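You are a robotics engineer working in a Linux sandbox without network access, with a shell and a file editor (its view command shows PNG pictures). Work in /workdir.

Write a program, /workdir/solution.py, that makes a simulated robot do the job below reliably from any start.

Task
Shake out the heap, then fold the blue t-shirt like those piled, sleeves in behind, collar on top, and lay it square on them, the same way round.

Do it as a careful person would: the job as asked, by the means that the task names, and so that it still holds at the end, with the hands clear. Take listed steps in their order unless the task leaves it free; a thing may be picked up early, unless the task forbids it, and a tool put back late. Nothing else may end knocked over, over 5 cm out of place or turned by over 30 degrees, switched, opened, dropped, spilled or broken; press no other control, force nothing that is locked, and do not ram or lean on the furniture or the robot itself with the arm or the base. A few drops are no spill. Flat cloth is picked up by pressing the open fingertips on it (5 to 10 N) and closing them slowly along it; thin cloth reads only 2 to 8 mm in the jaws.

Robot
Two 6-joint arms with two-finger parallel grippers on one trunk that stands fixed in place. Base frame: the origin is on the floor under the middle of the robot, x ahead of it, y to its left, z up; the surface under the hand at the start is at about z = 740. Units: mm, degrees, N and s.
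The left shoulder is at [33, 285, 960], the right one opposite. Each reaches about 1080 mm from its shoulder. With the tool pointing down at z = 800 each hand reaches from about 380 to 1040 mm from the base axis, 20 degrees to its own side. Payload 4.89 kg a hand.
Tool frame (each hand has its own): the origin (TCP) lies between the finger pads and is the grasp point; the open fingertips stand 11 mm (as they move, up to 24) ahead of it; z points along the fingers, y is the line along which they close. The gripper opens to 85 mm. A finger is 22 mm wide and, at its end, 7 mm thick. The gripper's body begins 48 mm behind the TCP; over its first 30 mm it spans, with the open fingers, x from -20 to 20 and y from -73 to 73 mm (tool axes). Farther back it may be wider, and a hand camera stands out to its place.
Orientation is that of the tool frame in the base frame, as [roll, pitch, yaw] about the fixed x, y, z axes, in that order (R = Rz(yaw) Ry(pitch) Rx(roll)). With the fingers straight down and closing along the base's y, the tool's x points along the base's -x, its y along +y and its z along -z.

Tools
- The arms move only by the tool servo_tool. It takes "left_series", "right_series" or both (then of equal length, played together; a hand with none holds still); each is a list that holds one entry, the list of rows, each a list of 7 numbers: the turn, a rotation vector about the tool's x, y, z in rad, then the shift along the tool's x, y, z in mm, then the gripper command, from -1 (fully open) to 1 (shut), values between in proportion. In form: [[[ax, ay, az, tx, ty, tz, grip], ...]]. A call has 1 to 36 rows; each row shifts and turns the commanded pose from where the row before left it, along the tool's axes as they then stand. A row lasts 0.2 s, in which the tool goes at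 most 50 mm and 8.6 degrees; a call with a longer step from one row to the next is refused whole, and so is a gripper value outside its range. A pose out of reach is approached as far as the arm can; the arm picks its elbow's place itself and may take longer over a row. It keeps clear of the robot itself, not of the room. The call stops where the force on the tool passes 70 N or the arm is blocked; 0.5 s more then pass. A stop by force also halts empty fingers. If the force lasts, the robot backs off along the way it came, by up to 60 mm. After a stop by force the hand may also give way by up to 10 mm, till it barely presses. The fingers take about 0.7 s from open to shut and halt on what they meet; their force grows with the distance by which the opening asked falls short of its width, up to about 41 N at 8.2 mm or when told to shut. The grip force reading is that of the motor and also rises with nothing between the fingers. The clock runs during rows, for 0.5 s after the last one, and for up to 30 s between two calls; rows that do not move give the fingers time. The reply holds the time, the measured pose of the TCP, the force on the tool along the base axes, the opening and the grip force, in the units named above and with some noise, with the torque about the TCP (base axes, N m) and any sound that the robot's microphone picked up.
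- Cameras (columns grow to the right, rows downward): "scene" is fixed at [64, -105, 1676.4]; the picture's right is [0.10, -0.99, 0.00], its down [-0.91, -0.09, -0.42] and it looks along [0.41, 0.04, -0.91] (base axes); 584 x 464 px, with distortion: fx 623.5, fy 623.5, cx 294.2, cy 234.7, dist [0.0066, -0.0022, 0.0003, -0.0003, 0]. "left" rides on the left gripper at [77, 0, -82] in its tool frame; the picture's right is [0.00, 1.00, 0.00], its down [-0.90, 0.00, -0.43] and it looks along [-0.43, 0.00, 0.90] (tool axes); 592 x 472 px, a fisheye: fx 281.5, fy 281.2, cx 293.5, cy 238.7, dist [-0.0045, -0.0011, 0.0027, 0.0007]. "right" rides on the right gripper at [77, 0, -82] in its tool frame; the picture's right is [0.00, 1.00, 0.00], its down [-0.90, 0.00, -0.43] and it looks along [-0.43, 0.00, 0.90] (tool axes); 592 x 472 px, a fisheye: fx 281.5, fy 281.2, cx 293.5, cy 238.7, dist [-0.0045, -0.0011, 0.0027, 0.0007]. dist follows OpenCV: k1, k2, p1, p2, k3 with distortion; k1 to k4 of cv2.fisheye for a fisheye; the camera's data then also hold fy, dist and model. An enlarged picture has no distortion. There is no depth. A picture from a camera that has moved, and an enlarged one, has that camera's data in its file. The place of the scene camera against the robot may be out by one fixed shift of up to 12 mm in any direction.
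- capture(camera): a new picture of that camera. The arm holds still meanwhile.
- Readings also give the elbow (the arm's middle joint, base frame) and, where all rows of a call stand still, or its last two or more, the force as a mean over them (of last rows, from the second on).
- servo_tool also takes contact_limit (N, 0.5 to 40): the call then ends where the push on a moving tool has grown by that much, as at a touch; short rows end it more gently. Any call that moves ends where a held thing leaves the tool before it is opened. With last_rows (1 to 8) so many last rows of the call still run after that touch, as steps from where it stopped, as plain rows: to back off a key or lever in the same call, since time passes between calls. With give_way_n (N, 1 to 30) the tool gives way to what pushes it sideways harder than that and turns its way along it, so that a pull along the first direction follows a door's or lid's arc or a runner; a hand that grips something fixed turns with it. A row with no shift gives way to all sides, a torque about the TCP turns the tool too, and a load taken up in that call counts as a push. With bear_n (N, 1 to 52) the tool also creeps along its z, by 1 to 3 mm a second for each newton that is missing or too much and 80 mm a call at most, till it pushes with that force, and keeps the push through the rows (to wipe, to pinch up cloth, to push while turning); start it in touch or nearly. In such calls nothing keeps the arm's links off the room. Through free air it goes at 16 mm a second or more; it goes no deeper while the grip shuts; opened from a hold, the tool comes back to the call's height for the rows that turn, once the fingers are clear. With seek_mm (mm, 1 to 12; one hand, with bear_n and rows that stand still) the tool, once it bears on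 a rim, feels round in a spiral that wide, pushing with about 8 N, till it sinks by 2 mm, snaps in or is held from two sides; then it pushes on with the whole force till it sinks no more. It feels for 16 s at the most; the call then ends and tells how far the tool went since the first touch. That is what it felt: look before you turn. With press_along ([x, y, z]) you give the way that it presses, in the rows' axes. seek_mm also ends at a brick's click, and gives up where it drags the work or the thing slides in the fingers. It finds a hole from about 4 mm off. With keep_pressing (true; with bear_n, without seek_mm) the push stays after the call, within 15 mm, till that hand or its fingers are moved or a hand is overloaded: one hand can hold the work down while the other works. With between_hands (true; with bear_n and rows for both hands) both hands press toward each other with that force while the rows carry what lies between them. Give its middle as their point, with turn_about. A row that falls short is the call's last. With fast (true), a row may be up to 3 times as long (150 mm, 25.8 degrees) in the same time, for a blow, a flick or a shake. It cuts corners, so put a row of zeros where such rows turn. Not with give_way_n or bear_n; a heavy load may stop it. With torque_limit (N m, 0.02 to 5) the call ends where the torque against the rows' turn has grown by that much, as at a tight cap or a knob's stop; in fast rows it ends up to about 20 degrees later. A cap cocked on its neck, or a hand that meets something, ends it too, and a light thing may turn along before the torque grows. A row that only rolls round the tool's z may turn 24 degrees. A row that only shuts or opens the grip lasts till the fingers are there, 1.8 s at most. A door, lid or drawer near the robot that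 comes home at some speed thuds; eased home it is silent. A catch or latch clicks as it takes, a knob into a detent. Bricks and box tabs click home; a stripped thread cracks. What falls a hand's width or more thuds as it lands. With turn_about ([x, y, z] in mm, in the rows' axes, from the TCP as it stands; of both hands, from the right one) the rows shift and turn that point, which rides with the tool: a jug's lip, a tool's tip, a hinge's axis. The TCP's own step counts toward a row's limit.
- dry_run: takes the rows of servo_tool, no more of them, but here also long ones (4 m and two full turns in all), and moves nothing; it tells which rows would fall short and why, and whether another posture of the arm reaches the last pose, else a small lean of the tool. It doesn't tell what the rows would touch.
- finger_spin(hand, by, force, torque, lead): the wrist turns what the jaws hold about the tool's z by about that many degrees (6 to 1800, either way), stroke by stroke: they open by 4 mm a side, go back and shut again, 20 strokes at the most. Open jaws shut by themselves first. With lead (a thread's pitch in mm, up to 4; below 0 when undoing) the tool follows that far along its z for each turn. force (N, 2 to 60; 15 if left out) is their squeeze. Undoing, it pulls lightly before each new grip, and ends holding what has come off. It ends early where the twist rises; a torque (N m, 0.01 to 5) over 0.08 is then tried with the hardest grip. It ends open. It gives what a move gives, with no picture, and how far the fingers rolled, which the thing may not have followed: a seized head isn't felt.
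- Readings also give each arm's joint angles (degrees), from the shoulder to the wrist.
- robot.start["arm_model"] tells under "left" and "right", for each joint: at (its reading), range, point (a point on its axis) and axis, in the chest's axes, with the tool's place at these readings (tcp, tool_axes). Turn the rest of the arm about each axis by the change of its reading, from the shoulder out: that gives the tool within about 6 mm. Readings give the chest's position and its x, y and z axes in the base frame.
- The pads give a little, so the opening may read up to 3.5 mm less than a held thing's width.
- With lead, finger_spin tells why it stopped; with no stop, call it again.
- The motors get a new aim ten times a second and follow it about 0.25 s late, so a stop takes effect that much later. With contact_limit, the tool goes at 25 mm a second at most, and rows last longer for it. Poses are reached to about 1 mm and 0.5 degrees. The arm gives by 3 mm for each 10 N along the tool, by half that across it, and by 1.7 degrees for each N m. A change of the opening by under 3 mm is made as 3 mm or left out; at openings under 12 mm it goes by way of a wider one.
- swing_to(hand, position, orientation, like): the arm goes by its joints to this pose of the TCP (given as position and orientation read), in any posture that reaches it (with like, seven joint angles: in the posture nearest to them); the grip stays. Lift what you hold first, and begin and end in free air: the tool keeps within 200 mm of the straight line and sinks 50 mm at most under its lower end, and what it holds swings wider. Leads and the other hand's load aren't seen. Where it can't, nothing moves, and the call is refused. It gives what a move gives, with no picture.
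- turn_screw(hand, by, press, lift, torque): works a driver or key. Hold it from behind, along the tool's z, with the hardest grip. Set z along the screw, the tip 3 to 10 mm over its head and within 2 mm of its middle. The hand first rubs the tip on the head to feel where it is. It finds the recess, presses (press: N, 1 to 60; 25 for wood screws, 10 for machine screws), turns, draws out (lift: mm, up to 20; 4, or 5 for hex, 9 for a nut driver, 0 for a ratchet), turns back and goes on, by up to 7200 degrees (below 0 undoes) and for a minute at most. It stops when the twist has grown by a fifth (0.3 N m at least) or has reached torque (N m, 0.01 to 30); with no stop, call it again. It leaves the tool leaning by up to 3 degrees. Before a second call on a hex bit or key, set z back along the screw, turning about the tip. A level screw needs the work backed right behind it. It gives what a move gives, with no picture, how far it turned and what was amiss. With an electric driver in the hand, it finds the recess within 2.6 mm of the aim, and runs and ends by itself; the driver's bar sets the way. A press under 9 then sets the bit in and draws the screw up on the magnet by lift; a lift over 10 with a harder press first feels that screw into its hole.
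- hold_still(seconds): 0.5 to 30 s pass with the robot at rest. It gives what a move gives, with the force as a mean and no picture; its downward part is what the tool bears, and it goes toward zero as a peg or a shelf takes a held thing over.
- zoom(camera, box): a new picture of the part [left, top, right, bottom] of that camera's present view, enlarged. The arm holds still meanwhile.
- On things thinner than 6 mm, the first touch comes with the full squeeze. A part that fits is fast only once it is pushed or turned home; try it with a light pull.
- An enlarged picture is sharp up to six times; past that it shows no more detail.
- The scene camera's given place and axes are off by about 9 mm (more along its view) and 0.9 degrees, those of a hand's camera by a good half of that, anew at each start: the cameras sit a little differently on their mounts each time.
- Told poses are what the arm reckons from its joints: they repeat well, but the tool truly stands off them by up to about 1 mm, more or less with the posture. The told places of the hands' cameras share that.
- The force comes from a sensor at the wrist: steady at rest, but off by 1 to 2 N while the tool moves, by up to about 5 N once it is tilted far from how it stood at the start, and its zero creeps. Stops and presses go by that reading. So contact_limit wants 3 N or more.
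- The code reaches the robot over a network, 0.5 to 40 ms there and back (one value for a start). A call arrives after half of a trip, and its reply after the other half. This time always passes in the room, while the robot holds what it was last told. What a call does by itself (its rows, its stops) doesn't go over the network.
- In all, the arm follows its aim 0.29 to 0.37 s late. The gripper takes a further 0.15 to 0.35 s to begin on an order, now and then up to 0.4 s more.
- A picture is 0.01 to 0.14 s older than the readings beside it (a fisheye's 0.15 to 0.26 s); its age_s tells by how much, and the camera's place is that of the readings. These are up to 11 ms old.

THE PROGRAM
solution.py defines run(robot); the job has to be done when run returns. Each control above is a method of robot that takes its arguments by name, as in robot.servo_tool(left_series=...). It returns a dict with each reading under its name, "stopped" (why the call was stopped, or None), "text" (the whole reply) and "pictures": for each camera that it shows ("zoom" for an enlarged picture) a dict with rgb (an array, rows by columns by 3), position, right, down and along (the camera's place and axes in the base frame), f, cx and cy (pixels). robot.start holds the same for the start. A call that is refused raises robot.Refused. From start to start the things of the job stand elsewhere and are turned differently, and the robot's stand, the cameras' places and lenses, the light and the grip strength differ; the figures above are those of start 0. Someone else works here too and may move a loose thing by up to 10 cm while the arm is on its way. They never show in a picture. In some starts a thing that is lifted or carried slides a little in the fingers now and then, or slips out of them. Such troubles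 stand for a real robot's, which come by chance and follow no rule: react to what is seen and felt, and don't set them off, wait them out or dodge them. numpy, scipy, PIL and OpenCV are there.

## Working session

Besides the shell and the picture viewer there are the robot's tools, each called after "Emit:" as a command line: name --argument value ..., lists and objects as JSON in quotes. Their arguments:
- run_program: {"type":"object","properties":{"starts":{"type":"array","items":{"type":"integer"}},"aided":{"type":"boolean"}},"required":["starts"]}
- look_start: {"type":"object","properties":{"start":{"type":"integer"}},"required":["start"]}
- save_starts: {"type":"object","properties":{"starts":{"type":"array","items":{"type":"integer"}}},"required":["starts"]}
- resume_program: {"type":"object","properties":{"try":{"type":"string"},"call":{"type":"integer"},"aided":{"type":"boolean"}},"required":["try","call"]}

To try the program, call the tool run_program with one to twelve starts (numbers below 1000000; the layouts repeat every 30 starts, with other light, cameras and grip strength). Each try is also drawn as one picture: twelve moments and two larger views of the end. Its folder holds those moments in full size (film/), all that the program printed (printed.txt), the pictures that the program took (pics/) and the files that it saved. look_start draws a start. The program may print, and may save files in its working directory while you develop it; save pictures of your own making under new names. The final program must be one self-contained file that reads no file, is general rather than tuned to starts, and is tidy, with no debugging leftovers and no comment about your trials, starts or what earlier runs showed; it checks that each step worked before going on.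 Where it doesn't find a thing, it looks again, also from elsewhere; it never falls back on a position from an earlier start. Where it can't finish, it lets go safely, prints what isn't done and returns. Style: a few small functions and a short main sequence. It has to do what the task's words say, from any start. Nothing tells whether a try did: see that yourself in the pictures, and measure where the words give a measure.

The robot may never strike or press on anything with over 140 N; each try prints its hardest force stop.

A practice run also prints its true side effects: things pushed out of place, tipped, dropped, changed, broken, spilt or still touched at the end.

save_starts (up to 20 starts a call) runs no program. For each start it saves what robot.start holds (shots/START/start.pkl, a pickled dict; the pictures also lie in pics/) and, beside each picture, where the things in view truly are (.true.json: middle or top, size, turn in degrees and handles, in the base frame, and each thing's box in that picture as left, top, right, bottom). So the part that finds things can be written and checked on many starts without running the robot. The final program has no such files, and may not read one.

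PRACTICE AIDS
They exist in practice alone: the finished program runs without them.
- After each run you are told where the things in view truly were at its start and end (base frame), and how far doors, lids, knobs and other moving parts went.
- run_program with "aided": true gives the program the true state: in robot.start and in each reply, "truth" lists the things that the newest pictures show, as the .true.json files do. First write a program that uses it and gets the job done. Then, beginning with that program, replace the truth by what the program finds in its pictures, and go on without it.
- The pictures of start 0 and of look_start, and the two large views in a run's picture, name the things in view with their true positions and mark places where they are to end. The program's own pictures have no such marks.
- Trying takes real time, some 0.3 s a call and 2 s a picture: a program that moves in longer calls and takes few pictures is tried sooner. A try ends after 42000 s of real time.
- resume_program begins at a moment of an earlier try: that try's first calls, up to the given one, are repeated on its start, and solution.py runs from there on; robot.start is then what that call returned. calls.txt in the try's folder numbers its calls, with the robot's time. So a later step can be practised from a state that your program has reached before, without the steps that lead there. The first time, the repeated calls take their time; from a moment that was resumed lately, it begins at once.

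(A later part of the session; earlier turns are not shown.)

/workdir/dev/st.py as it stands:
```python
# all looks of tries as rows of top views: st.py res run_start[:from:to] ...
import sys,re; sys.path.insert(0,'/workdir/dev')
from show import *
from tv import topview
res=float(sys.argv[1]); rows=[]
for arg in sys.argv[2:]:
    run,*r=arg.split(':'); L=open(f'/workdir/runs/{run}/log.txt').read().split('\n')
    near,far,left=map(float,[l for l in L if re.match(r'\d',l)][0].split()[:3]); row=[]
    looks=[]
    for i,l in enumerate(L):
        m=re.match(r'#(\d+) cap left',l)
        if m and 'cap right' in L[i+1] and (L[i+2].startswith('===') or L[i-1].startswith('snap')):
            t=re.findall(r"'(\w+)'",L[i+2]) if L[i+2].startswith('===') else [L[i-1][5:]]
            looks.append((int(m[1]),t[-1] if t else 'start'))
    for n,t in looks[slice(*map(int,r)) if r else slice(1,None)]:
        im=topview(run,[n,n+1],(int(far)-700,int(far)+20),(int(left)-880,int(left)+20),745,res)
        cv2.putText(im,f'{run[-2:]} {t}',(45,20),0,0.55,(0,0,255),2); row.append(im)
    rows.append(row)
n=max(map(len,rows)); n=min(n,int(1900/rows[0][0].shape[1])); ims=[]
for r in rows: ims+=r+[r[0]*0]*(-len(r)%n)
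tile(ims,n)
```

Emit:
run_program --starts '[49,56,42,39,33,54]' --aided true

```text
start 49: the program ran to its end; ended at 163 s after 86 calls; force stops 0; side effects: none; picture: runs/017_start49/film.png
truly, at the start (base frame, mm): blue works t-shirt middle [534.0, -61.0, 786.0], its own corners (two of the hem, then the upper outer ends) [[632.0, -102.0, 742.0], [601.0, -85.0, 741.0], [630.0, -20.0, 770.0], [629.0, -34.0, 744.0]], the middle of its top edge [475.0, -40.0, 819.0], 12% lying open; folded blue t-shirt middle [655.0, -354.0, 777.0], turned -99.0 degrees; folded blue t-shirt middle [671.0, -354.0, 757.0], turned -102.0 degrees; shirt board middle [652.0, -350.0, 744.0], turned -100.0 degrees
truly, at the end (base frame, mm): blue works t-shirt middle [613.0, -349.0, 799.0], its own corners (two of the hem, then the upper outer ends) [[778.0, -324.0, 789.0], [742.0, -454.0, 798.0], [545.0, -497.0, 777.0], [638.0, -224.0, 796.0]], the middle of its top edge [765.0, -390.0, 790.0], 28% lying open; folded blue t-shirt middle [655.0, -354.0, 777.0], turned -99.0 degrees; folded blue t-shirt middle [671.0, -354.0, 757.0], turned -102.0 degrees; shirt board middle [652.0, -350.0, 744.0], turned -100.0 degrees
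['heap', 'tip', 'ends', 'side', 'near side', 'far side', 'half', 'pile']

start 56: the program ran to its end; ended at 213 s after 114 calls; force stops 0; side effects: none; picture: runs/017_start56/film.png
truly, at the start (base frame, mm): blue works t-shirt middle [356.0, -78.0, 786.0], its own corners (two of the hem, then the upper outer ends) [[429.0, -156.0, 742.0], [407.0, -127.0, 741.0], [461.0, -80.0, 770.0], [454.0, -93.0, 744.0]], the middle of its top edge [311.0, -35.0, 819.0], 12% lying open; folded blue t-shirt middle [430.0, -522.0, 777.0], turned -93.0 degrees; folded blue t-shirt middle [447.0, -523.0, 757.0], turned -96.0 degrees; shirt board middle [426.0, -518.0, 744.0], turned -94.0 degrees
truly, at the end (base frame, mm): blue works t-shirt middle [280.0, -502.0, 815.0], its own corners (two of the hem, then the upper outer ends) [[328.0, -445.0, 855.0], [305.0, -509.0, 826.0], [278.0, -630.0, 829.0], [300.0, -478.0, 792.0]], the middle of its top edge [302.0, -503.0, 809.0], 15% lying open
['heap', 'tip', 'ends', 'tip', 'ends', 'side', 'near side', 'far side', 'half', 'trouble', 'trouble', 'trouble']

start 42: the program ran to its end; ended at 224 s after 102 calls; force stops 0; side effects: none; picture: runs/017_start42/film.png
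truly, at the start (base frame, mm): blue works t-shirt middle [628.0, 112.0, 786.0], its own corners (two of the hem, then the upper outer ends) [[734.0, 109.0, 742.0], [698.0, 114.0, 741.0], [703.0, 185.0, 770.0], [707.0, 171.0, 744.0]], the middle of its top edge [565.0, 110.0, 819.0], 13% lying open; folded blue t-shirt middle [719.0, -312.0, 777.0], turned -96.0 degrees; folded blue t-shirt middle [735.0, -315.0, 757.0], turned -98.0 degrees; shirt board middle [715.0, -307.0, 744.0], turned -97.0 degrees
truly, at the end (base frame, mm): blue works t-shirt middle [715.0, 248.0, 755.0], its own corners (two of the hem, then the upper outer ends) [[704.0, 273.0, 743.0], [539.0, 20.0, 742.0], [646.0, 18.0, 747.0], [923.0, 544.0, 764.0]], the middle of its top edge [764.0, 311.0, 741.0], 38% lying open
['heap', 'tip', 'ends', 'tip', 'ends', 'tip', 'ends', 'tip', 'ends', 'tip']

start 39: the program ran to its end; ended at 217 s after 100 calls; force stops 0; side effects: none; picture: runs/017_start39/film.png
truly, at the start (base frame, mm): blue works t-shirt middle [538.0, 156.0, 786.0], its own corners (two of the hem, then the upper outer ends) [[614.0, 81.0, 742.0], [591.0, 109.0, 741.0], [643.0, 157.0, 770.0], [637.0, 144.0, 744.0]], the middle of its top edge [492.0, 198.0, 819.0], 12% lying open; folded blue t-shirt middle [652.0, -205.0, 777.0], turned -88.0 degrees; folded blue t-shirt middle [669.0, -199.0, 757.0], turned -91.0 degrees; shirt board middle [648.0, -201.0, 744.0], turned -89.0 degrees
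truly, at the end (base frame, mm): blue works t-shirt middle [544.0, 284.0, 745.0], its own corners (two of the hem, then the upper outer ends) [[749.0, 616.0, 742.0], [360.0, 649.0, 748.0], [514.0, 148.0, 754.0], [830.0, 134.0, 743.0]], the middle of its top edge [494.0, -14.0, 742.0], 80% lying open; folded blue t-shirt middle [652.0, -205.0, 777.0], turned -88.0 degrees
['heap', 'tip', 'ends', 'side', 'side', 'side', 'near side', 'side', 'near side', 'side']

start 33: the program ran to its end; ended at 200 s after 93 calls; force stops 0; side effects: none; picture: runs/017_start33/film.png
truly, at the start (base frame, mm): blue works t-shirt middle [466.0, 52.0, 786.0], its own corners (two of the hem, then the upper outer ends) [[569.0, 27.0, 742.0], [535.0, 39.0, 741.0], [555.0, 107.0, 770.0], [556.0, 93.0, 744.0]], the middle of its top edge [404.0, 64.0, 819.0], 13% lying open; folded blue t-shirt middle [622.0, -337.0, 777.0], turned -103.0 degrees; folded blue t-shirt middle [637.0, -332.0, 757.0], turned -106.0 degrees; shirt board middle [618.0, -332.0, 744.0], turned -105.0 degrees
truly, at the end (base frame, mm): blue works t-shirt middle [632.0, 231.0, 760.0], its own corners (two of the hem, then the upper outer ends) [[362.0, 9.0, 742.0], [466.0, 207.0, 743.0], [818.0, 449.0, 768.0], [554.0, 59.0, 741.0]], the middle of its top edge [663.0, 272.0, 788.0], 27% lying open
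['heap', 'tip', 'ends', 'side', 'tip', 'ends', 'tip', 'ends', 'tip']

start 54: the program ran to its end; ended at 217 s after 106 calls; force stops 0; side effects: none; picture: runs/017_start54/film.png
truly, at the start (base frame, mm): blue works t-shirt middle [402.0, -159.0, 786.0], its own corners (two of the hem, then the upper outer ends) [[489.0, -221.0, 742.0], [462.0, -197.0, 741.0], [506.0, -140.0, 771.0], [502.0, -154.0, 744.0]], the middle of its top edge [350.0, -125.0, 819.0], 13% lying open; folded blue t-shirt middle [459.0, -433.0, 777.0], turned -79.0 degrees; folded blue t-shirt middle [472.0, -419.0, 757.0], turned -82.0 degrees; shirt board middle [454.0, -430.0, 744.0], turned -80.0 degrees
truly, at the end (base frame, mm): blue works t-shirt middle [623.0, 70.0, 748.0], its own corners (two of the hem, then the upper outer ends) [[770.0, 432.0, 749.0], [460.0, 341.0, 744.0], [503.0, -197.0, 751.0], [431.0, 18.0, 748.0]], the middle of its top edge [744.0, -200.0, 742.0], 57% lying open
['heap', 'tip', 'ends', 'trouble', 'side', 'side', 'side', 'side', 'tip', 'ends']
```

```bash
cd /workdir; for s in 49 56 42 39 33 54; do echo "######## $s"; grep -vE "^#[0-9]+ (rows|cap)|^press|^stretch|^hang" runs/017_start$s/log.txt | cut -c1-170; done
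```

```text
######## 49
284.0 990.0 572.0 [ 641.9 -353.3] -10.03 -184.06
=== look [] extent 276.07 47.64 area 48332
=== look ['heap'] extent 538.86 59.44 area 77096
flank -1 score -0.5 share 0.47 [574.6 103.8] 184.52 corner 0.0 False letters 0.0
flank 1 score -0.77 share 0.56 [591.1 290.2] 164.95 corner 0.0 False letters 0.0
tip [628.  66.] -115.87
=== look ['heap', 'tip'] extent 651.3 55.38 area 89504
flank -1 score -0.3 share 0.49 [547.6 -92.5] 223.57 corner 0.62 False letters 0.0
flank 1 score -0.91 share 0.16 [624.3 -20.3] 305.02 corner 0.0 False letters 0.0
ends {'left': array([898., 474.]), 'right': array([552., -36.])}
=== look ['heap', 'tip', 'ends'] extent 748.45 88.01 area 222416
flank -1 score 0.9 share 1.0 [523.    7.8] 220.62 corner 0.5 False letters 2572.0
flank 1 score 0.5 share 0.63 [591. -77.] 264.8 corner 0.54 False letters 1760.0
side {'right': array([463.6, 167.7]), 'left': array([888., 546.])}
=== look ['heap', 'tip', 'ends', 'side'] extent 768.14 133.63 area 277708
flank 1 score 0.96 share 1.0 [ 481.  -112.8] 262.6 corner 1.0 True letters 2660.0
flank -1 score 0.64 share 0.81 [ 486.3 -115.6] 257.92 corner 0.88 False letters 2660.0
side {'right': array([626.5, -79.2]), 'left': array([665. , 517.9])}
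=== look ['heap', 'tip', 'ends', 'side', 'near side'] extent 744.17 63.16 area 267720
flank 1 score 0.94 share 1.0 [ 447.9 -130.1] 266.72 corner 1.0 True letters 0.0
flank -1 score 0.57 share 0.72 [ 600.8 -126.6] 276.42 corner 0.75 True letters 0.0
crease [134.  155.7] 4.31
far side {'right': array([763.3,  42.1]), 'left': array([692., 528.])}
=== look ['heap', 'tip', 'ends', 'side', 'near side', 'far side'] extent 725.85 102.73 area 191572
strip [ 455.2 -128.1] -91.7 len 684.17 w [282.7 290.7] bulge 8.58 letters 0.0 off inf
half {'left': array([579.7, -92.8]), 'right': array([333.2, -80.4])}
hem due [466.4 250.4] held 70.0 overhang 43.83
hem seen [467.  271.3]
=== look ['heap', 'tip', 'ends', 'side', 'near side', 'far side', 'half'] extent 421.69 128.07 area 100096
strip [458.9 302.9] 91.46 len 349.99 w [289.5 333.1] bulge 7.17 letters 2132.0 off 14.24
pile [ 645.  -362.4] -10.86 352.16 279.11 pins {'left': array([335.6, 244.7]), 'right': array([585. , 251.1])} variant 1
snap over pile
snap landed
snap end
finished ['heap', 'tip', 'ends', 'side', 'near side', 'far side', 'half', 'pile'] 7074.93
######## 56
194.0 896.0 460.0 [ 426.9 -516.9] -4.28 -359.4
=== look [] extent 317.8 24.15 area 48984
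=== look ['heap'] extent 535.98 65.06 area 82400
flank -1 score -0.07 share 0.67 [ 614.2 -143.2] 233.45 corner 0.29 False letters 0.0
flank 1 score -0.63 share 0.44 [775.1 406. ] 116.35 corner 0.0 False letters 0.0
tip [576. -84.] -110.09
=== look ['heap', 'tip'] extent 677.74 43.21 area 134676
flank 1 score 0.35 share 0.72 [ 397.3 -122.1] 252.78 corner 0.71 False letters 44.0
flank -1 score -0.24 share 0.02 [ 744.2 -161.6] 286.57 corner 0.0 False letters 0.0
ends {'left': array([806., 380.]), 'right': array([356., -76.])}
=== look ['heap', 'tip', 'ends'] extent 727.86 94.1 area 192908
flank -1 score 0.53 share 0.67 [541.3 368.4] 95.46 corner 1.0 True letters 0.0
flank 1 score 0.5 share 0.63 [ 552.5 -245.5] 267.09 corner 0.67 False letters 0.0
tip [784. 430.] -90
=== look ['heap', 'tip', 'ends', 'tip'] extent 718.6 61.58 area 117324
flank 1 score -0.17 share 0.35 [ 230.  -124.8] 224.04 corner 0.5 False letters 0.0
flank -1 score -0.82 share 0.4 [ 302.  -193.5] 167.26 corner 0.0 False letters 0.0
ends {'left': array([786., 334.]), 'right': array([ 464., -264.])}
=== look ['heap', 'tip', 'ends', 'tip', 'ends'] extent 759.05 86.98 area 242168
flank -1 score 0.95 share 1.0 [ 438.3 -170.5] 225.58 corner 0.67 False letters 2620.0
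flank 1 score 0.35 share 0.37 [326.  278.3] 160.28 corner 0.5 False letters 0.0
side {'right': array([370.2, -11.4]), 'left': array([796., 420.])}
=== look ['heap', 'tip', 'ends', 'tip', 'ends', 'side'] extent 776.62 133.64 area 294096
flank 1 score 0.96 share 1.0 [ 478.9 -299.2] 263.62 corner 1.0 True letters 2524.0
flank -1 score 0.76 share 0.95 [ 494.3 -304.1] 261.91 corner 0.96 True letters 2524.0
side {'right': array([ 624.3, -259.1]), 'left': array([688.3, 323.4])}
=== look ['heap', 'tip', 'ends', 'tip', 'ends', 'side', 'near side'] extent 748.64 63.5 area 263836
flank 1 score 0.95 share 1.0 [ 446.4 -290.5] 267.73 corner 1.0 True letters 0.0
flank -1 score 0.61 share 0.77 [ 594.7 -283.1] 276.06 corner 1.0 True letters 0.0
crease [131.6 144.6] 3.58
far side {'right': array([ 758.7, -112.8]), 'left': array([690., 368.])}
=== look ['heap', 'tip', 'ends', 'tip', 'ends', 'side', 'near side', 'far side'] extent 730.77 105.56 area 188732
strip [ 456.1 -287.6] -91.1 len 682.9 w [279.5 283.3] bulge 6.22 letters 0.0 off inf
half {'left': array([ 578.6, -250.9]), 'right': array([ 335.1, -248.2])}
hem due [466.5 256.6] held 63.0 overhang 45.1
hem seen [466.9 275.5]
=== look ['heap', 'tip', 'ends', 'tip', 'ends', 'side', 'near side', 'far side', 'half'] extent 422.58 130.78 area 98980
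strip [461.5 317.6] 85.89 len 334.31 w [291.7 338.6] bulge 3.47 letters 2452.0 off -11.49
pile [ 425.4 -520.6] -3.56 352.75 278.43 pins {'left': array([332. , 271.8]), 'right': array([583.1, 253.8])} variant 1
snap over pile
snap landed
TROUBLE stopped in row 10 (left hand): the arm was blocked (arm near the other arm); the commanded pose is now the measured one
snap trouble
=== look ['heap', 'tip', 'ends', 'tip', 'ends', 'side', 'near side', 'far side', 'half', 'trouble'] extent 295.33 95.44 area 9620
TROUBLE the shirt is not in view
snap trouble
=== look ['heap', 'tip', 'ends', 'tip', 'ends', 'side', 'near side', 'far side', 'half', 'trouble', 'trouble'] extent 305.11 94.89 area 10288
TROUBLE the shirt is not in view
snap trouble
finished ['heap', 'tip', 'ends', 'tip', 'ends', 'side', 'near side', 'far side', 'half', 'trouble', 'trouble', 'trouble'] 7250.51
######## 42
380.0 1088.0 666.0 [ 703.3 -313.1] -6.11 -155.08
=== look [] extent 279.73 159.49 area 43964
=== look ['heap'] extent 582.81 65.9 area 84860
flank -1 score -0.54 share 0.28 [725.1 263.4] 184.32 corner 0.0 False letters 0.0
flank 1 score -0.93 share 0.37 [763.3 107.2] 312.09 corner 0.0 False letters 0.0
tip [694. 102.] -113.64
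=== look ['heap', 'tip'] extent 743.44 47.94 area 115852
flank 1 score -0.79 share 0.53 [815.1 520.9] 114.68 corner 0.0 False letters 0.0
flank -1 score -0.81 share 0.47 [548.8 272.3] 148.2 corner 0.0 False letters 0.0
ends {'left': array([940., 566.]), 'right': array([478.,  54.])}
=== look ['heap', 'tip', 'ends'] extent 777.6 76.46 area 200460
flank 1 score 0.52 share 0.7 [720.1 487.9] 122.47 corner 0.83 False letters 0.0
flank -1 score 0.5 share 0.63 [1023.9  -73.9] 294.53 corner 0.79 False letters 0.0
tip [998. 628.] -90
=== look ['heap', 'tip', 'ends', 'tip'] extent 757.47 57.95 area 126060
flank -1 score -0.2 share 0.28 [760.2 230.2] 1.1 corner 0.0 False letters 0.0
flank 1 score -0.76 share 0.58 [755.3 445. ] 121.73 corner 0.0 False letters 0.0
ends {'left': array([918., 546.]), 'right': array([534., -64.])}
=== look ['heap', 'tip', 'ends', 'tip', 'ends'] extent 782.67 82.51 area 211560
flank -1 score 0.6 share 0.67 [714.9 -21.6] 234.1 corner 0.5 False letters 0.0
flank 1 score 0.1 share 0.35 [548.  424.8] 169.04 corner 0.0 False letters 0.0
tip [666.  38.] 54.1
=== look ['heap', 'tip', 'ends', 'tip', 'ends', 'tip'] extent 737.96 54.93 area 89536
flank -1 score -0.88 share 0.28 [651.9 172.7] 180.69 corner 0.0 False letters 0.0
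flank 1 score -0.96 share 0.28 [776.6 228. ] 299.56 corner 0.0 False letters 0.0
ends {'left': array([944., 572.]), 'right': array([564.,  20.])}
=== look ['heap', 'tip', 'ends', 'tip', 'ends', 'tip', 'ends'] extent 804.31 110.37 area 203204
flank -1 score 0.57 share 0.7 [812.4 -23.7] 248.23 corner 1.0 False letters 0.0
flank 1 score 0.26 share 0.77 [686.8 348.5] 149.08 corner 0.21 False letters 0.0
tip [846. 640.] -90
=== look ['heap', 'tip', 'ends', 'tip', 'ends', 'tip', 'ends', 'tip'] extent 750.51 56.52 area 94136
flank -1 score -0.73 share 0.6 [724.2 408.6] 144.72 corner 0.0 False letters 0.0
flank 1 score -1.02 share 0.28 [742.7 341.7] 112.54 corner 0.0 False letters 0.0
ends {'left': array([928., 548.]), 'right': array([538., -48.])}
=== look ['heap', 'tip', 'ends', 'tip', 'ends', 'tip', 'ends', 'tip', 'ends'] extent 775.96 97.11 area 184704
flank 1 score 0.43 share 0.79 [639.9 440.4] 141.08 corner 0.58 False letters 0.0
flank -1 score 0.38 share 0.51 [690.5 536.6] 92.6 corner 0.5 False letters 0.0
tip [566. 216.] 16.08
snap timeout
finished ['heap', 'tip', 'ends', 'tip', 'ends', 'tip', 'ends', 'tip', 'ends', 'tip'] 7755.57
######## 39
338.0 1052.0 712.0 [ 637.7 -209.9] 1.57 -67.67
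=== look [] extent 278.8 126.54 area 47092
=== look ['heap'] extent 607.83 51.55 area 101760
flank -1 score -0.37 share 0.28 [663.1 381. ] 156.71 corner 0.0 False letters 0.0
flank 1 score -0.59 share 0.49 [697.9 130.8] 298.12 corner 0.0 False letters 32.0
tip [618. 150.] 54.51
=== look ['heap', 'tip'] extent 669.57 59.68 area 108864
flank 1 score -0.43 share 0.42 [755.1 415.9] 101.69 corner 0.0 False letters 0.0
flank -1 score -0.48 share 0.33 [808.6 350.8] -1.93 corner 0.0 False letters 0.0
ends {'left': array([930., 570.]), 'right': array([624.,  24.])}
=== look ['heap', 'tip', 'ends'] extent 718.04 90.64 area 218096
flank -1 score 0.94 share 1.0 [607.7  99.1] 221.33 corner 0.54 False letters 2464.0
flank 1 score 0.51 share 0.65 [672.4  22.3] 263.36 corner 0.54 False letters 2052.0
side {'right': array([547.8, 259.5]), 'left': array([956., 674.])}
=== look ['heap', 'tip', 'ends', 'side'] extent 764.05 131.07 area 278928
flank 1 score 0.99 share 1.0 [482.4  -3.8] 262.06 corner 1.0 False letters 2620.0
flank -1 score 0.42 share 0.37 [344.2 614.5] 117.95 corner 1.0 True letters 0.0
side {'right': array([649.6,  36.5]), 'left': array([742., 618.])}
=== look ['heap', 'tip', 'ends', 'side', 'side'] extent 752.58 131.23 area 289556
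flank 1 score 0.96 share 0.98 [499.6 -40.1] 264.67 corner 0.92 True letters 0.0
flank -1 score 0.52 share 0.65 [534.  653.7] 89.67 corner 0.5 False letters 0.0
side {'right': array([665.4,  14.7]), 'left': array([770., 578.])}
=== look ['heap', 'tip', 'ends', 'side', 'side', 'side'] extent 769.5 129.94 area 292784
flank 1 score 0.99 share 1.0 [495.1 -19.8] 263.85 corner 1.0 True letters 1384.0
flank -1 score 0.54 share 0.67 [537.8 675.5] 89.07 corner 0.5 False letters 0.0
side {'right': array([640.1,  18.9]), 'left': array([702.2, 623.1])}
=== look ['heap', 'tip', 'ends', 'side', 'side', 'side', 'near side'] extent 742.5 62.4 area 266268
flank 1 score 0.97 share 1.0 [468.6 -12.9] 265.71 corner 1.0 True letters 0.0
flank -1 score 0.42 share 0.35 [384.9 635.4] 113.05 corner 1.0 True letters 0.0
side {'right': array([632.9,  38.9]), 'left': array([724., 638.])}
=== look ['heap', 'tip', 'ends', 'side', 'side', 'side', 'near side', 'side'] extent 766.22 129.17 area 287532
flank 1 score 0.99 share 1.0 [480.8 -13.6] 260.11 corner 1.0 True letters 1824.0
flank -1 score 0.49 share 0.65 [547.8 667.4] 88.27 corner 0.5 False letters 0.0
side {'right': array([627.1,  10.6]), 'left': array([731.8, 597.7])}
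=== look ['heap', 'tip', 'ends', 'side', 'side', 'side', 'near side', 'side', 'near side'] extent 758.11 59.92 area 266420
flank 1 score 0.95 share 1.0 [472.2 -17.8] 266.07 corner 1.0 True letters 0.0
flank -1 score 0.49 share 0.58 [486.2 680.1] 91.54 corner 0.5 False letters 0.0
side {'right': array([636.3,  36.1]), 'left': array([726., 642.])}
snap timeout
finished ['heap', 'tip', 'ends', 'side', 'side', 'side', 'near side', 'side', 'near side', 'side'] 7899.02
######## 33
242.0 948.0 566.0 [ 612.8 -330. ] -13.74 -154.85
=== look [] extent 279.18 151.78 area 44948
=== look ['heap'] extent 540.58 59.55 area 76280
flank 1 score -0.31 share 0.49 [459.1  76.8] 245.0 corner 0.75 False letters 0.0
flank -1 score -0.32 share 0.49 [531.5 123.6] 174.71 corner 0.0 False letters 0.0
tip [582.  60.] -119.68
=== look ['heap', 'tip'] extent 616.42 36.42 area 85412
flank -1 score -0.34 share 0.63 [494.1 -24. ] 210.54 corner 0.54 False letters 0.0
flank 1 score -0.77 share 0.28 [616.7 194.2] 287.5 corner 0.0 False letters 0.0
ends {'left': array([852., 450.]), 'right': array([390., 100.])}
=== look ['heap', 'tip', 'ends'] extent 726.6 60.12 area 201616
flank -1 score 0.6 share 0.63 [912.3 -79.3] 297.62 corner 1.0 True letters 0.0
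flank 1 score 0.55 share 0.7 [ 589.9 -143. ] 269.51 corner 0.62 False letters 0.0
side {'left': array([448., 400.]), 'right': array([770., -94.])}
=== look ['heap', 'tip', 'ends', 'side'] extent 725.67 48.8 area 242076
flank -1 score 0.51 share 0.63 [ 564.4 -121.5] 269.69 corner 1.0 True letters 0.0
flank 1 score 0.45 share 0.37 [303.4 -41.4] 237.8 corner 1.0 False letters 0.0
tip [726. 444.] 48.98
=== look ['heap', 'tip', 'ends', 'side', 'tip'] extent 700.21 46.27 area 116052
flank -1 score 0.19 share 0.72 [ 420.3 -116.1] 219.17 corner 0.5 False letters 0.0
flank 1 score -0.65 share 0.42 [ 475.1 -110.1] 306.38 corner 0.0 False letters 8.0
ends {'left': array([858., 440.]), 'right': array([406., -48.])}
=== look ['heap', 'tip', 'ends', 'side', 'tip', 'ends'] extent 705.76 73.88 area 188580
flank -1 score 0.48 share 0.4 [655.3 -83.4] 251.49 corner 0.5 False letters 0.0
flank 1 score 0.28 share 0.47 [ 509.2 -165.1] 263.24 corner 0.62 False letters 0.0
tip [434. 166.] 8.32
=== look ['heap', 'tip', 'ends', 'side', 'tip', 'ends', 'tip'] extent 711.2 48.42 area 105128
flank -1 score -0.52 share 0.47 [476.6 159. ] 161.39 corner 0.0 False letters 0.0
flank 1 score -0.74 share 0.44 [652.  374.3] 117.17 corner 0.0 False letters 0.0
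ends {'left': array([858., 460.]), 'right': array([432., -46.])}
=== look ['heap', 'tip', 'ends', 'side', 'tip', 'ends', 'tip', 'ends'] extent 682.66 87.48 area 142876
flank 1 score 0.46 share 0.6 [660.5 477.4] 106.27 corner 0.08 False letters 0.0
flank -1 score -0.06 share 0.3 [684.3  38.5] 261.31 corner 0.0 False letters 0.0
tip [858. 540.] -90
snap timeout
finished ['heap', 'tip', 'ends', 'side', 'tip', 'ends', 'tip', 'ends', 'tip'] 7692.58
######## 54
204.0 896.0 470.0 [ 461.7 -430.5] 10.24 -261.05
=== look [] extent 289.56 34.02 area 50688
=== look ['heap'] extent 529.94 61.11 area 83676
flank -1 score -0.04 share 0.63 [597.9 -96.7] 226.75 corner 0.21 False letters 0.0
flank 1 score -0.66 share 0.4 [536.  195.2] 158.98 corner 0.0 False letters 0.0
tip [576. -56.] -112.06
=== look ['heap', 'tip'] extent 627.15 40.34 area 84920
flank 1 score -0.3 share 0.56 [350.5  21. ] 239.81 corner 0.46 False letters 0.0
flank -1 score -0.65 share 0.3 [495.8 147.6] 157.11 corner 0.0 False letters 0.0
ends {'left': array([806., 384.]), 'right': array([386., -12.])}
=== look ['heap', 'tip', 'ends'] extent 714.29 133.98 area 221496
flank -1 score 0.79 share 0.79 [446.4 -82.3] 224.41 corner 0.62 False letters 2396.0
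flank 1 score 0.36 share 0.35 [351.4 368.9] 155.26 corner 0.42 False letters 0.0
side {'right': array([376.6,  73.3]), 'left': array([800., 442.])}
TROUBLE stopped in row 23 (right hand): the held thing left the tool; the commanded pose is now the measured one
snap trouble
=== look ['heap', 'tip', 'ends', 'trouble'] extent 695.01 132.55 area 223572
flank 1 score 0.9 share 0.93 [ 518.1 -147.2] 271.61 corner 0.42 False letters 1832.0
flank -1 score 0.53 share 0.67 [ 676.6 -132.5] 278.0 corner 0.75 False letters 1052.0
side {'right': array([676.4, -85.7]), 'left': array([628., 444.])}
=== look ['heap', 'tip', 'ends', 'trouble', 'side'] extent 718.01 52.81 area 275244
flank 1 score 0.75 share 0.79 [ 430.7 -221.3] 257.76 corner 1.0 True letters 0.0
flank -1 score 0.62 share 0.79 [ 602.5 -230.5] 276.88 corner 1.0 False letters 0.0
side {'right': array([ 601.3, -189.7]), 'left': array([766., 358.])}
=== look ['heap', 'tip', 'ends', 'trouble', 'side', 'side'] extent 744.22 125.48 area 284288
flank 1 score 0.69 share 0.7 [ 425.3 -228.2] 255.38 corner 1.0 True letters 1092.0
flank -1 score 0.59 share 0.74 [ 591.5 -247.3] 275.23 corner 1.0 True letters 1164.0
side {'right': array([ 595.2, -210.5]), 'left': array([784., 346.])}
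=== look ['heap', 'tip', 'ends', 'trouble', 'side', 'side', 'side'] extent 731.65 52.44 area 275856
flank 1 score 0.78 share 0.77 [ 432.7 -238.6] 259.21 corner 1.0 True letters 0.0
flank -1 score 0.65 share 0.81 [ 602.7 -243.2] 277.47 corner 1.0 False letters 0.0
side {'right': array([ 601.9, -205.7]), 'left': array([774., 356.])}
=== look ['heap', 'tip', 'ends', 'trouble', 'side', 'side', 'side', 'side'] extent 726.42 53.51 area 271632
flank 1 score 0.71 share 0.7 [ 432.1 -228.7] 258.9 corner 0.92 True letters 776.0
flank -1 score 0.39 share 0.44 [ 378.9 -279.9] 213.99 corner 0.92 False letters 96.0
tip [736. 366.] 53.3
=== look ['heap', 'tip', 'ends', 'trouble', 'side', 'side', 'side', 'side', 'tip'] extent 663.7 59.18 area 105740
flank 1 score -0.52 share 0.33 [597.  158.9] 106.02 corner 0.0 False letters 1132.0
flank -1 score -0.61 share 0.35 [682.6 104.1] 353.68 corner 0.0 False letters 0.0
ends {'left': array([790., 348.]), 'right': array([ 470., -188.])}
snap timeout
finished ['heap', 'tip', 'ends', 'trouble', 'side', 'side', 'side', 'side', 'tip', 'ends'] 7771.66
```

View /workdir/runs/017_start49/film.png

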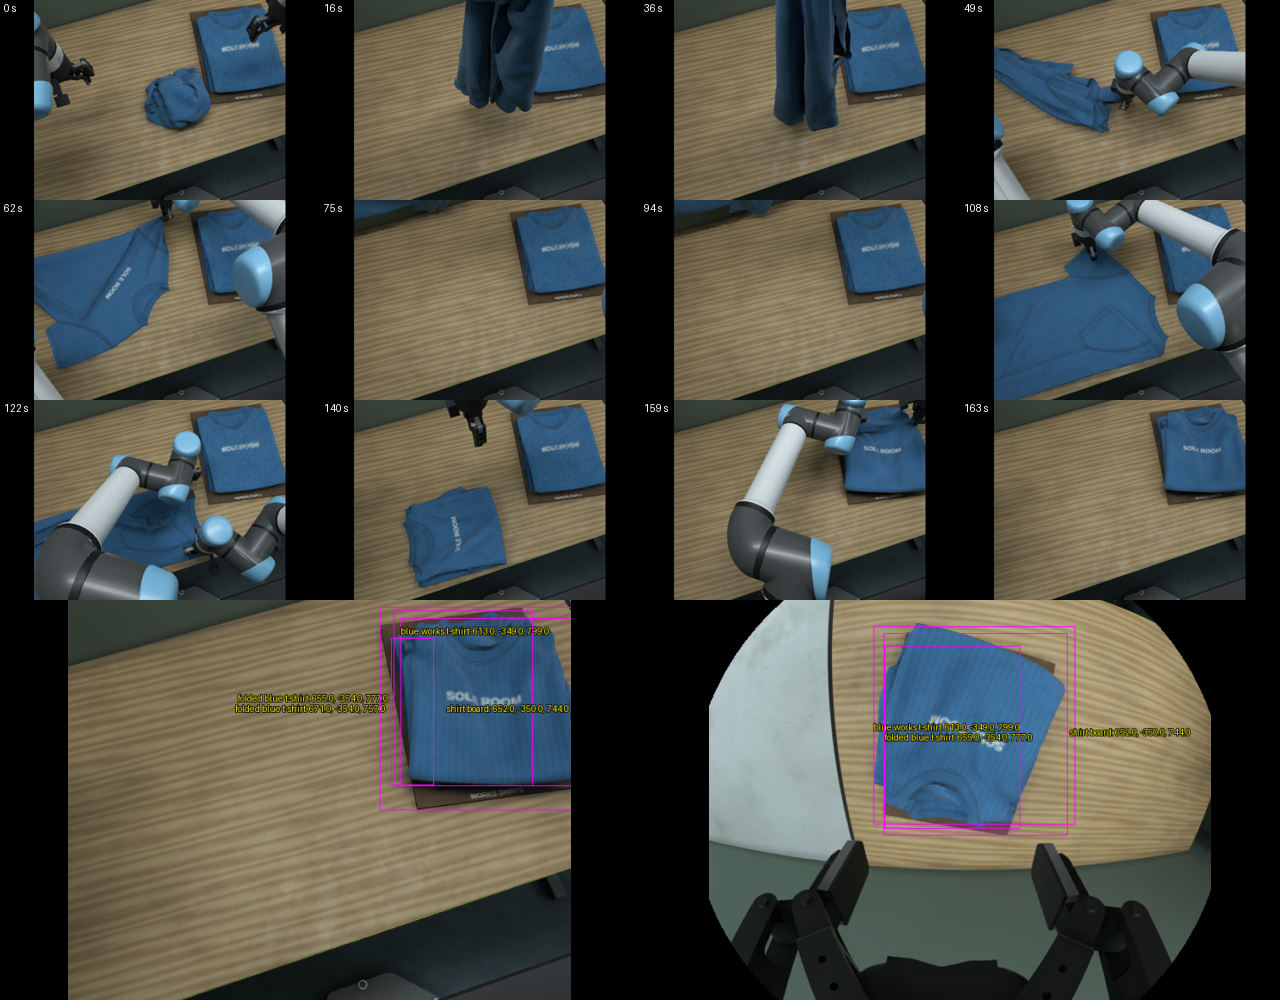

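```bash
cd /workdir; python dev/st.py 1.45 017_start49:4:9 017_start56:6:10; cat dev/fv.py; cat dev/tv.py
```

```text
# final view: packet in the pile's true frame.  fv.py run:n ...
import sys; sys.path.insert(0,'/workdir/dev')
from show import *
from lay import LAY
L={v[0]:v for v in LAY.values()}
def final(run,n,z=795,res=1.,pile=None):
    d=pickle.load(open(glob.glob(f'/workdir/runs/{run}/c{int(n):03d}_*.pkl')[0],'rb'))
    _,_,px,py,ang=L[int(run.split('start')[1])%30]
    if pile: px,py,ang=pile
    a=np.radians(ang); up=np.array([np.cos(a),np.sin(a)]); lf=np.array([-up[1],up[0]])
    U,V=np.meshgrid(np.arange(230,-230,-res),np.arange(200,-200,-res),indexing='ij')
    P=np.dstack([px+U*up[0]+V*lf[0],py+U*up[1]+V*lf[1],0*U+z])
    u,v,_=project(d['pic'],P)
    im=cv2.remap(d['pic']['rgb'][:,:,::-1].copy(),u.astype('f4'),v.astype('f4'),cv2.INTER_CUBIC)
    f=lambda a,b:(int((200-b)/res),int((230-a)/res))
    cv2.rectangle(im,f(186,143),f(-186,-143),(0,255,255),1)
    fn=lambda p:f((p[:2]-[px,py])@up,(p[:2]-[px,py])@lf)
    return label(marks(im,d,fn),run+':'+str(n))
if __name__=='__main__':
    tile([final(*a.split(':')[:2],*map(float,a.split(':')[2:])) for a in sys.argv[1:]],min(4,len(sys.argv)-1))
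# top view from hand pictures with a 50 mm grid:  tv.py run cols x0,x1,y0,y1,z n1+n2 ...
import sys; sys.path.insert(0,'/workdir/dev')
from show import *
def topview(run,ns,xr,yr,z,res=1.25):
    acc=0;W=0
    for n in ns:
        d=pickle.load(open(glob.glob(f'/workdir/runs/{run}/c{int(n):03d}_*.pkl')[0],'rb'))
        im,ok=ortho(d['pic'],z,xr,yr,res)
        X=xr[1]-np.arange(im.shape[0])*res; Y=yr[1]-np.arange(im.shape[1])*res; p=d['pic']['position']
        w=ok*(((X[:,None]-p[0])**2+(Y[None]-p[1])**2+(p[2]-z)**2)/500**2)**-12*np.where(im.max(2)<45,1e-6,1)+1e-30
        acc=acc+im[:,:,::-1]*w[...,None];W=W+w
        if d.get('truth'): T=d
    im=np.ascontiguousarray((acc/W[...,None]).astype('u1'))
    fn=lambda p:((yr[1]-p[1])/res,(xr[1]-p[0])/res)
    for x in range(-(-xr[0]//100)*100,xr[1],100):
        cv2.putText(im,str(x),(0,int((xr[1]-x)/res)),0,.35,(255,255,255),1)
        for y in range(-(-yr[0]//100)*100,yr[1],100):
            u,v=fn((x,y)); cv2.drawMarker(im,(int(u),int(v)),(255,255,255),0,5); cv2.putText(im,str(y),(int(u)-10,im.shape[0]-3),0,.35,(255,255,255),1)
    return label(marks(im,T,fn) if 'T' in dir() else im,ns[-1])
if __name__=='__main__':
    b=list(map(int,sys.argv[3].split(',')))
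    tile([topview(sys.argv[1],a.split('+'),b[:2],b[2:4],b[4]) for a in sys.argv[4:]],int(sys.argv[2]))
```

View /workdir/out/m.png

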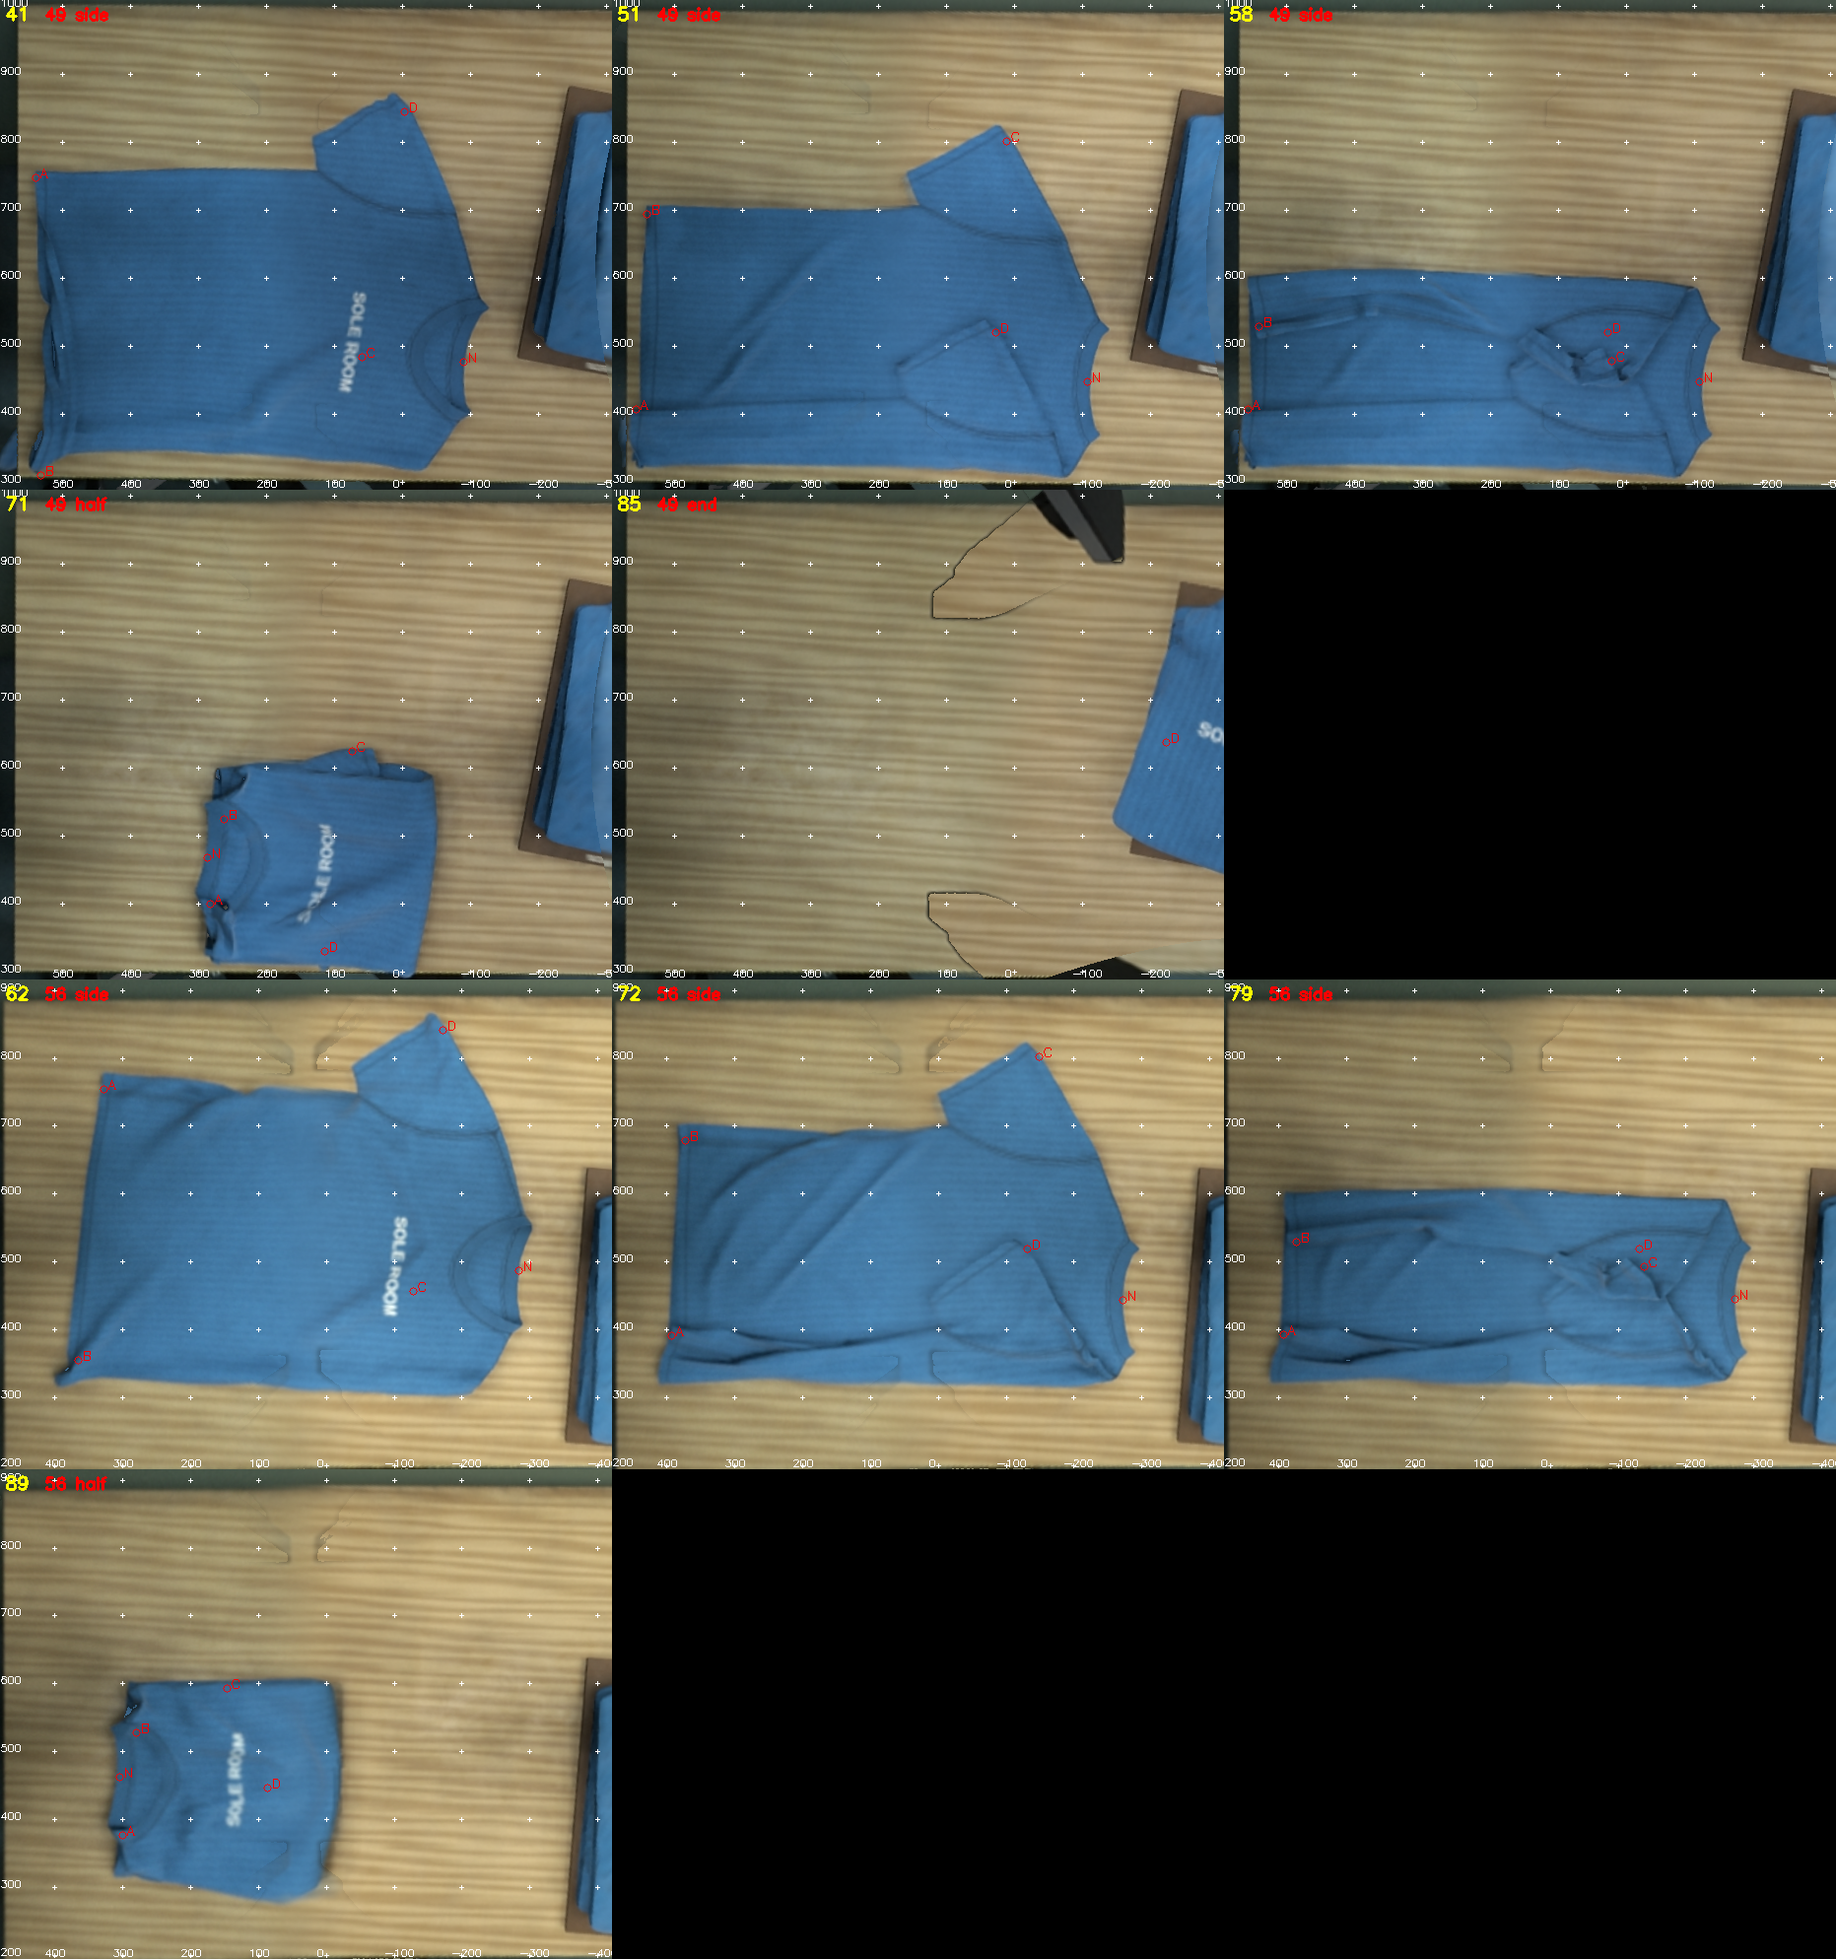

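```bash
cd /workdir; python dev/st.py 2.4 017_start42:1:11 017_start33:1:11 017_start56:1:6; cp out/m.png out/m1.png; python dev/st.py 2.4 017_start39:1:11 017_start54:1:11 017_start49:1:6
```

```text
(no output)
```

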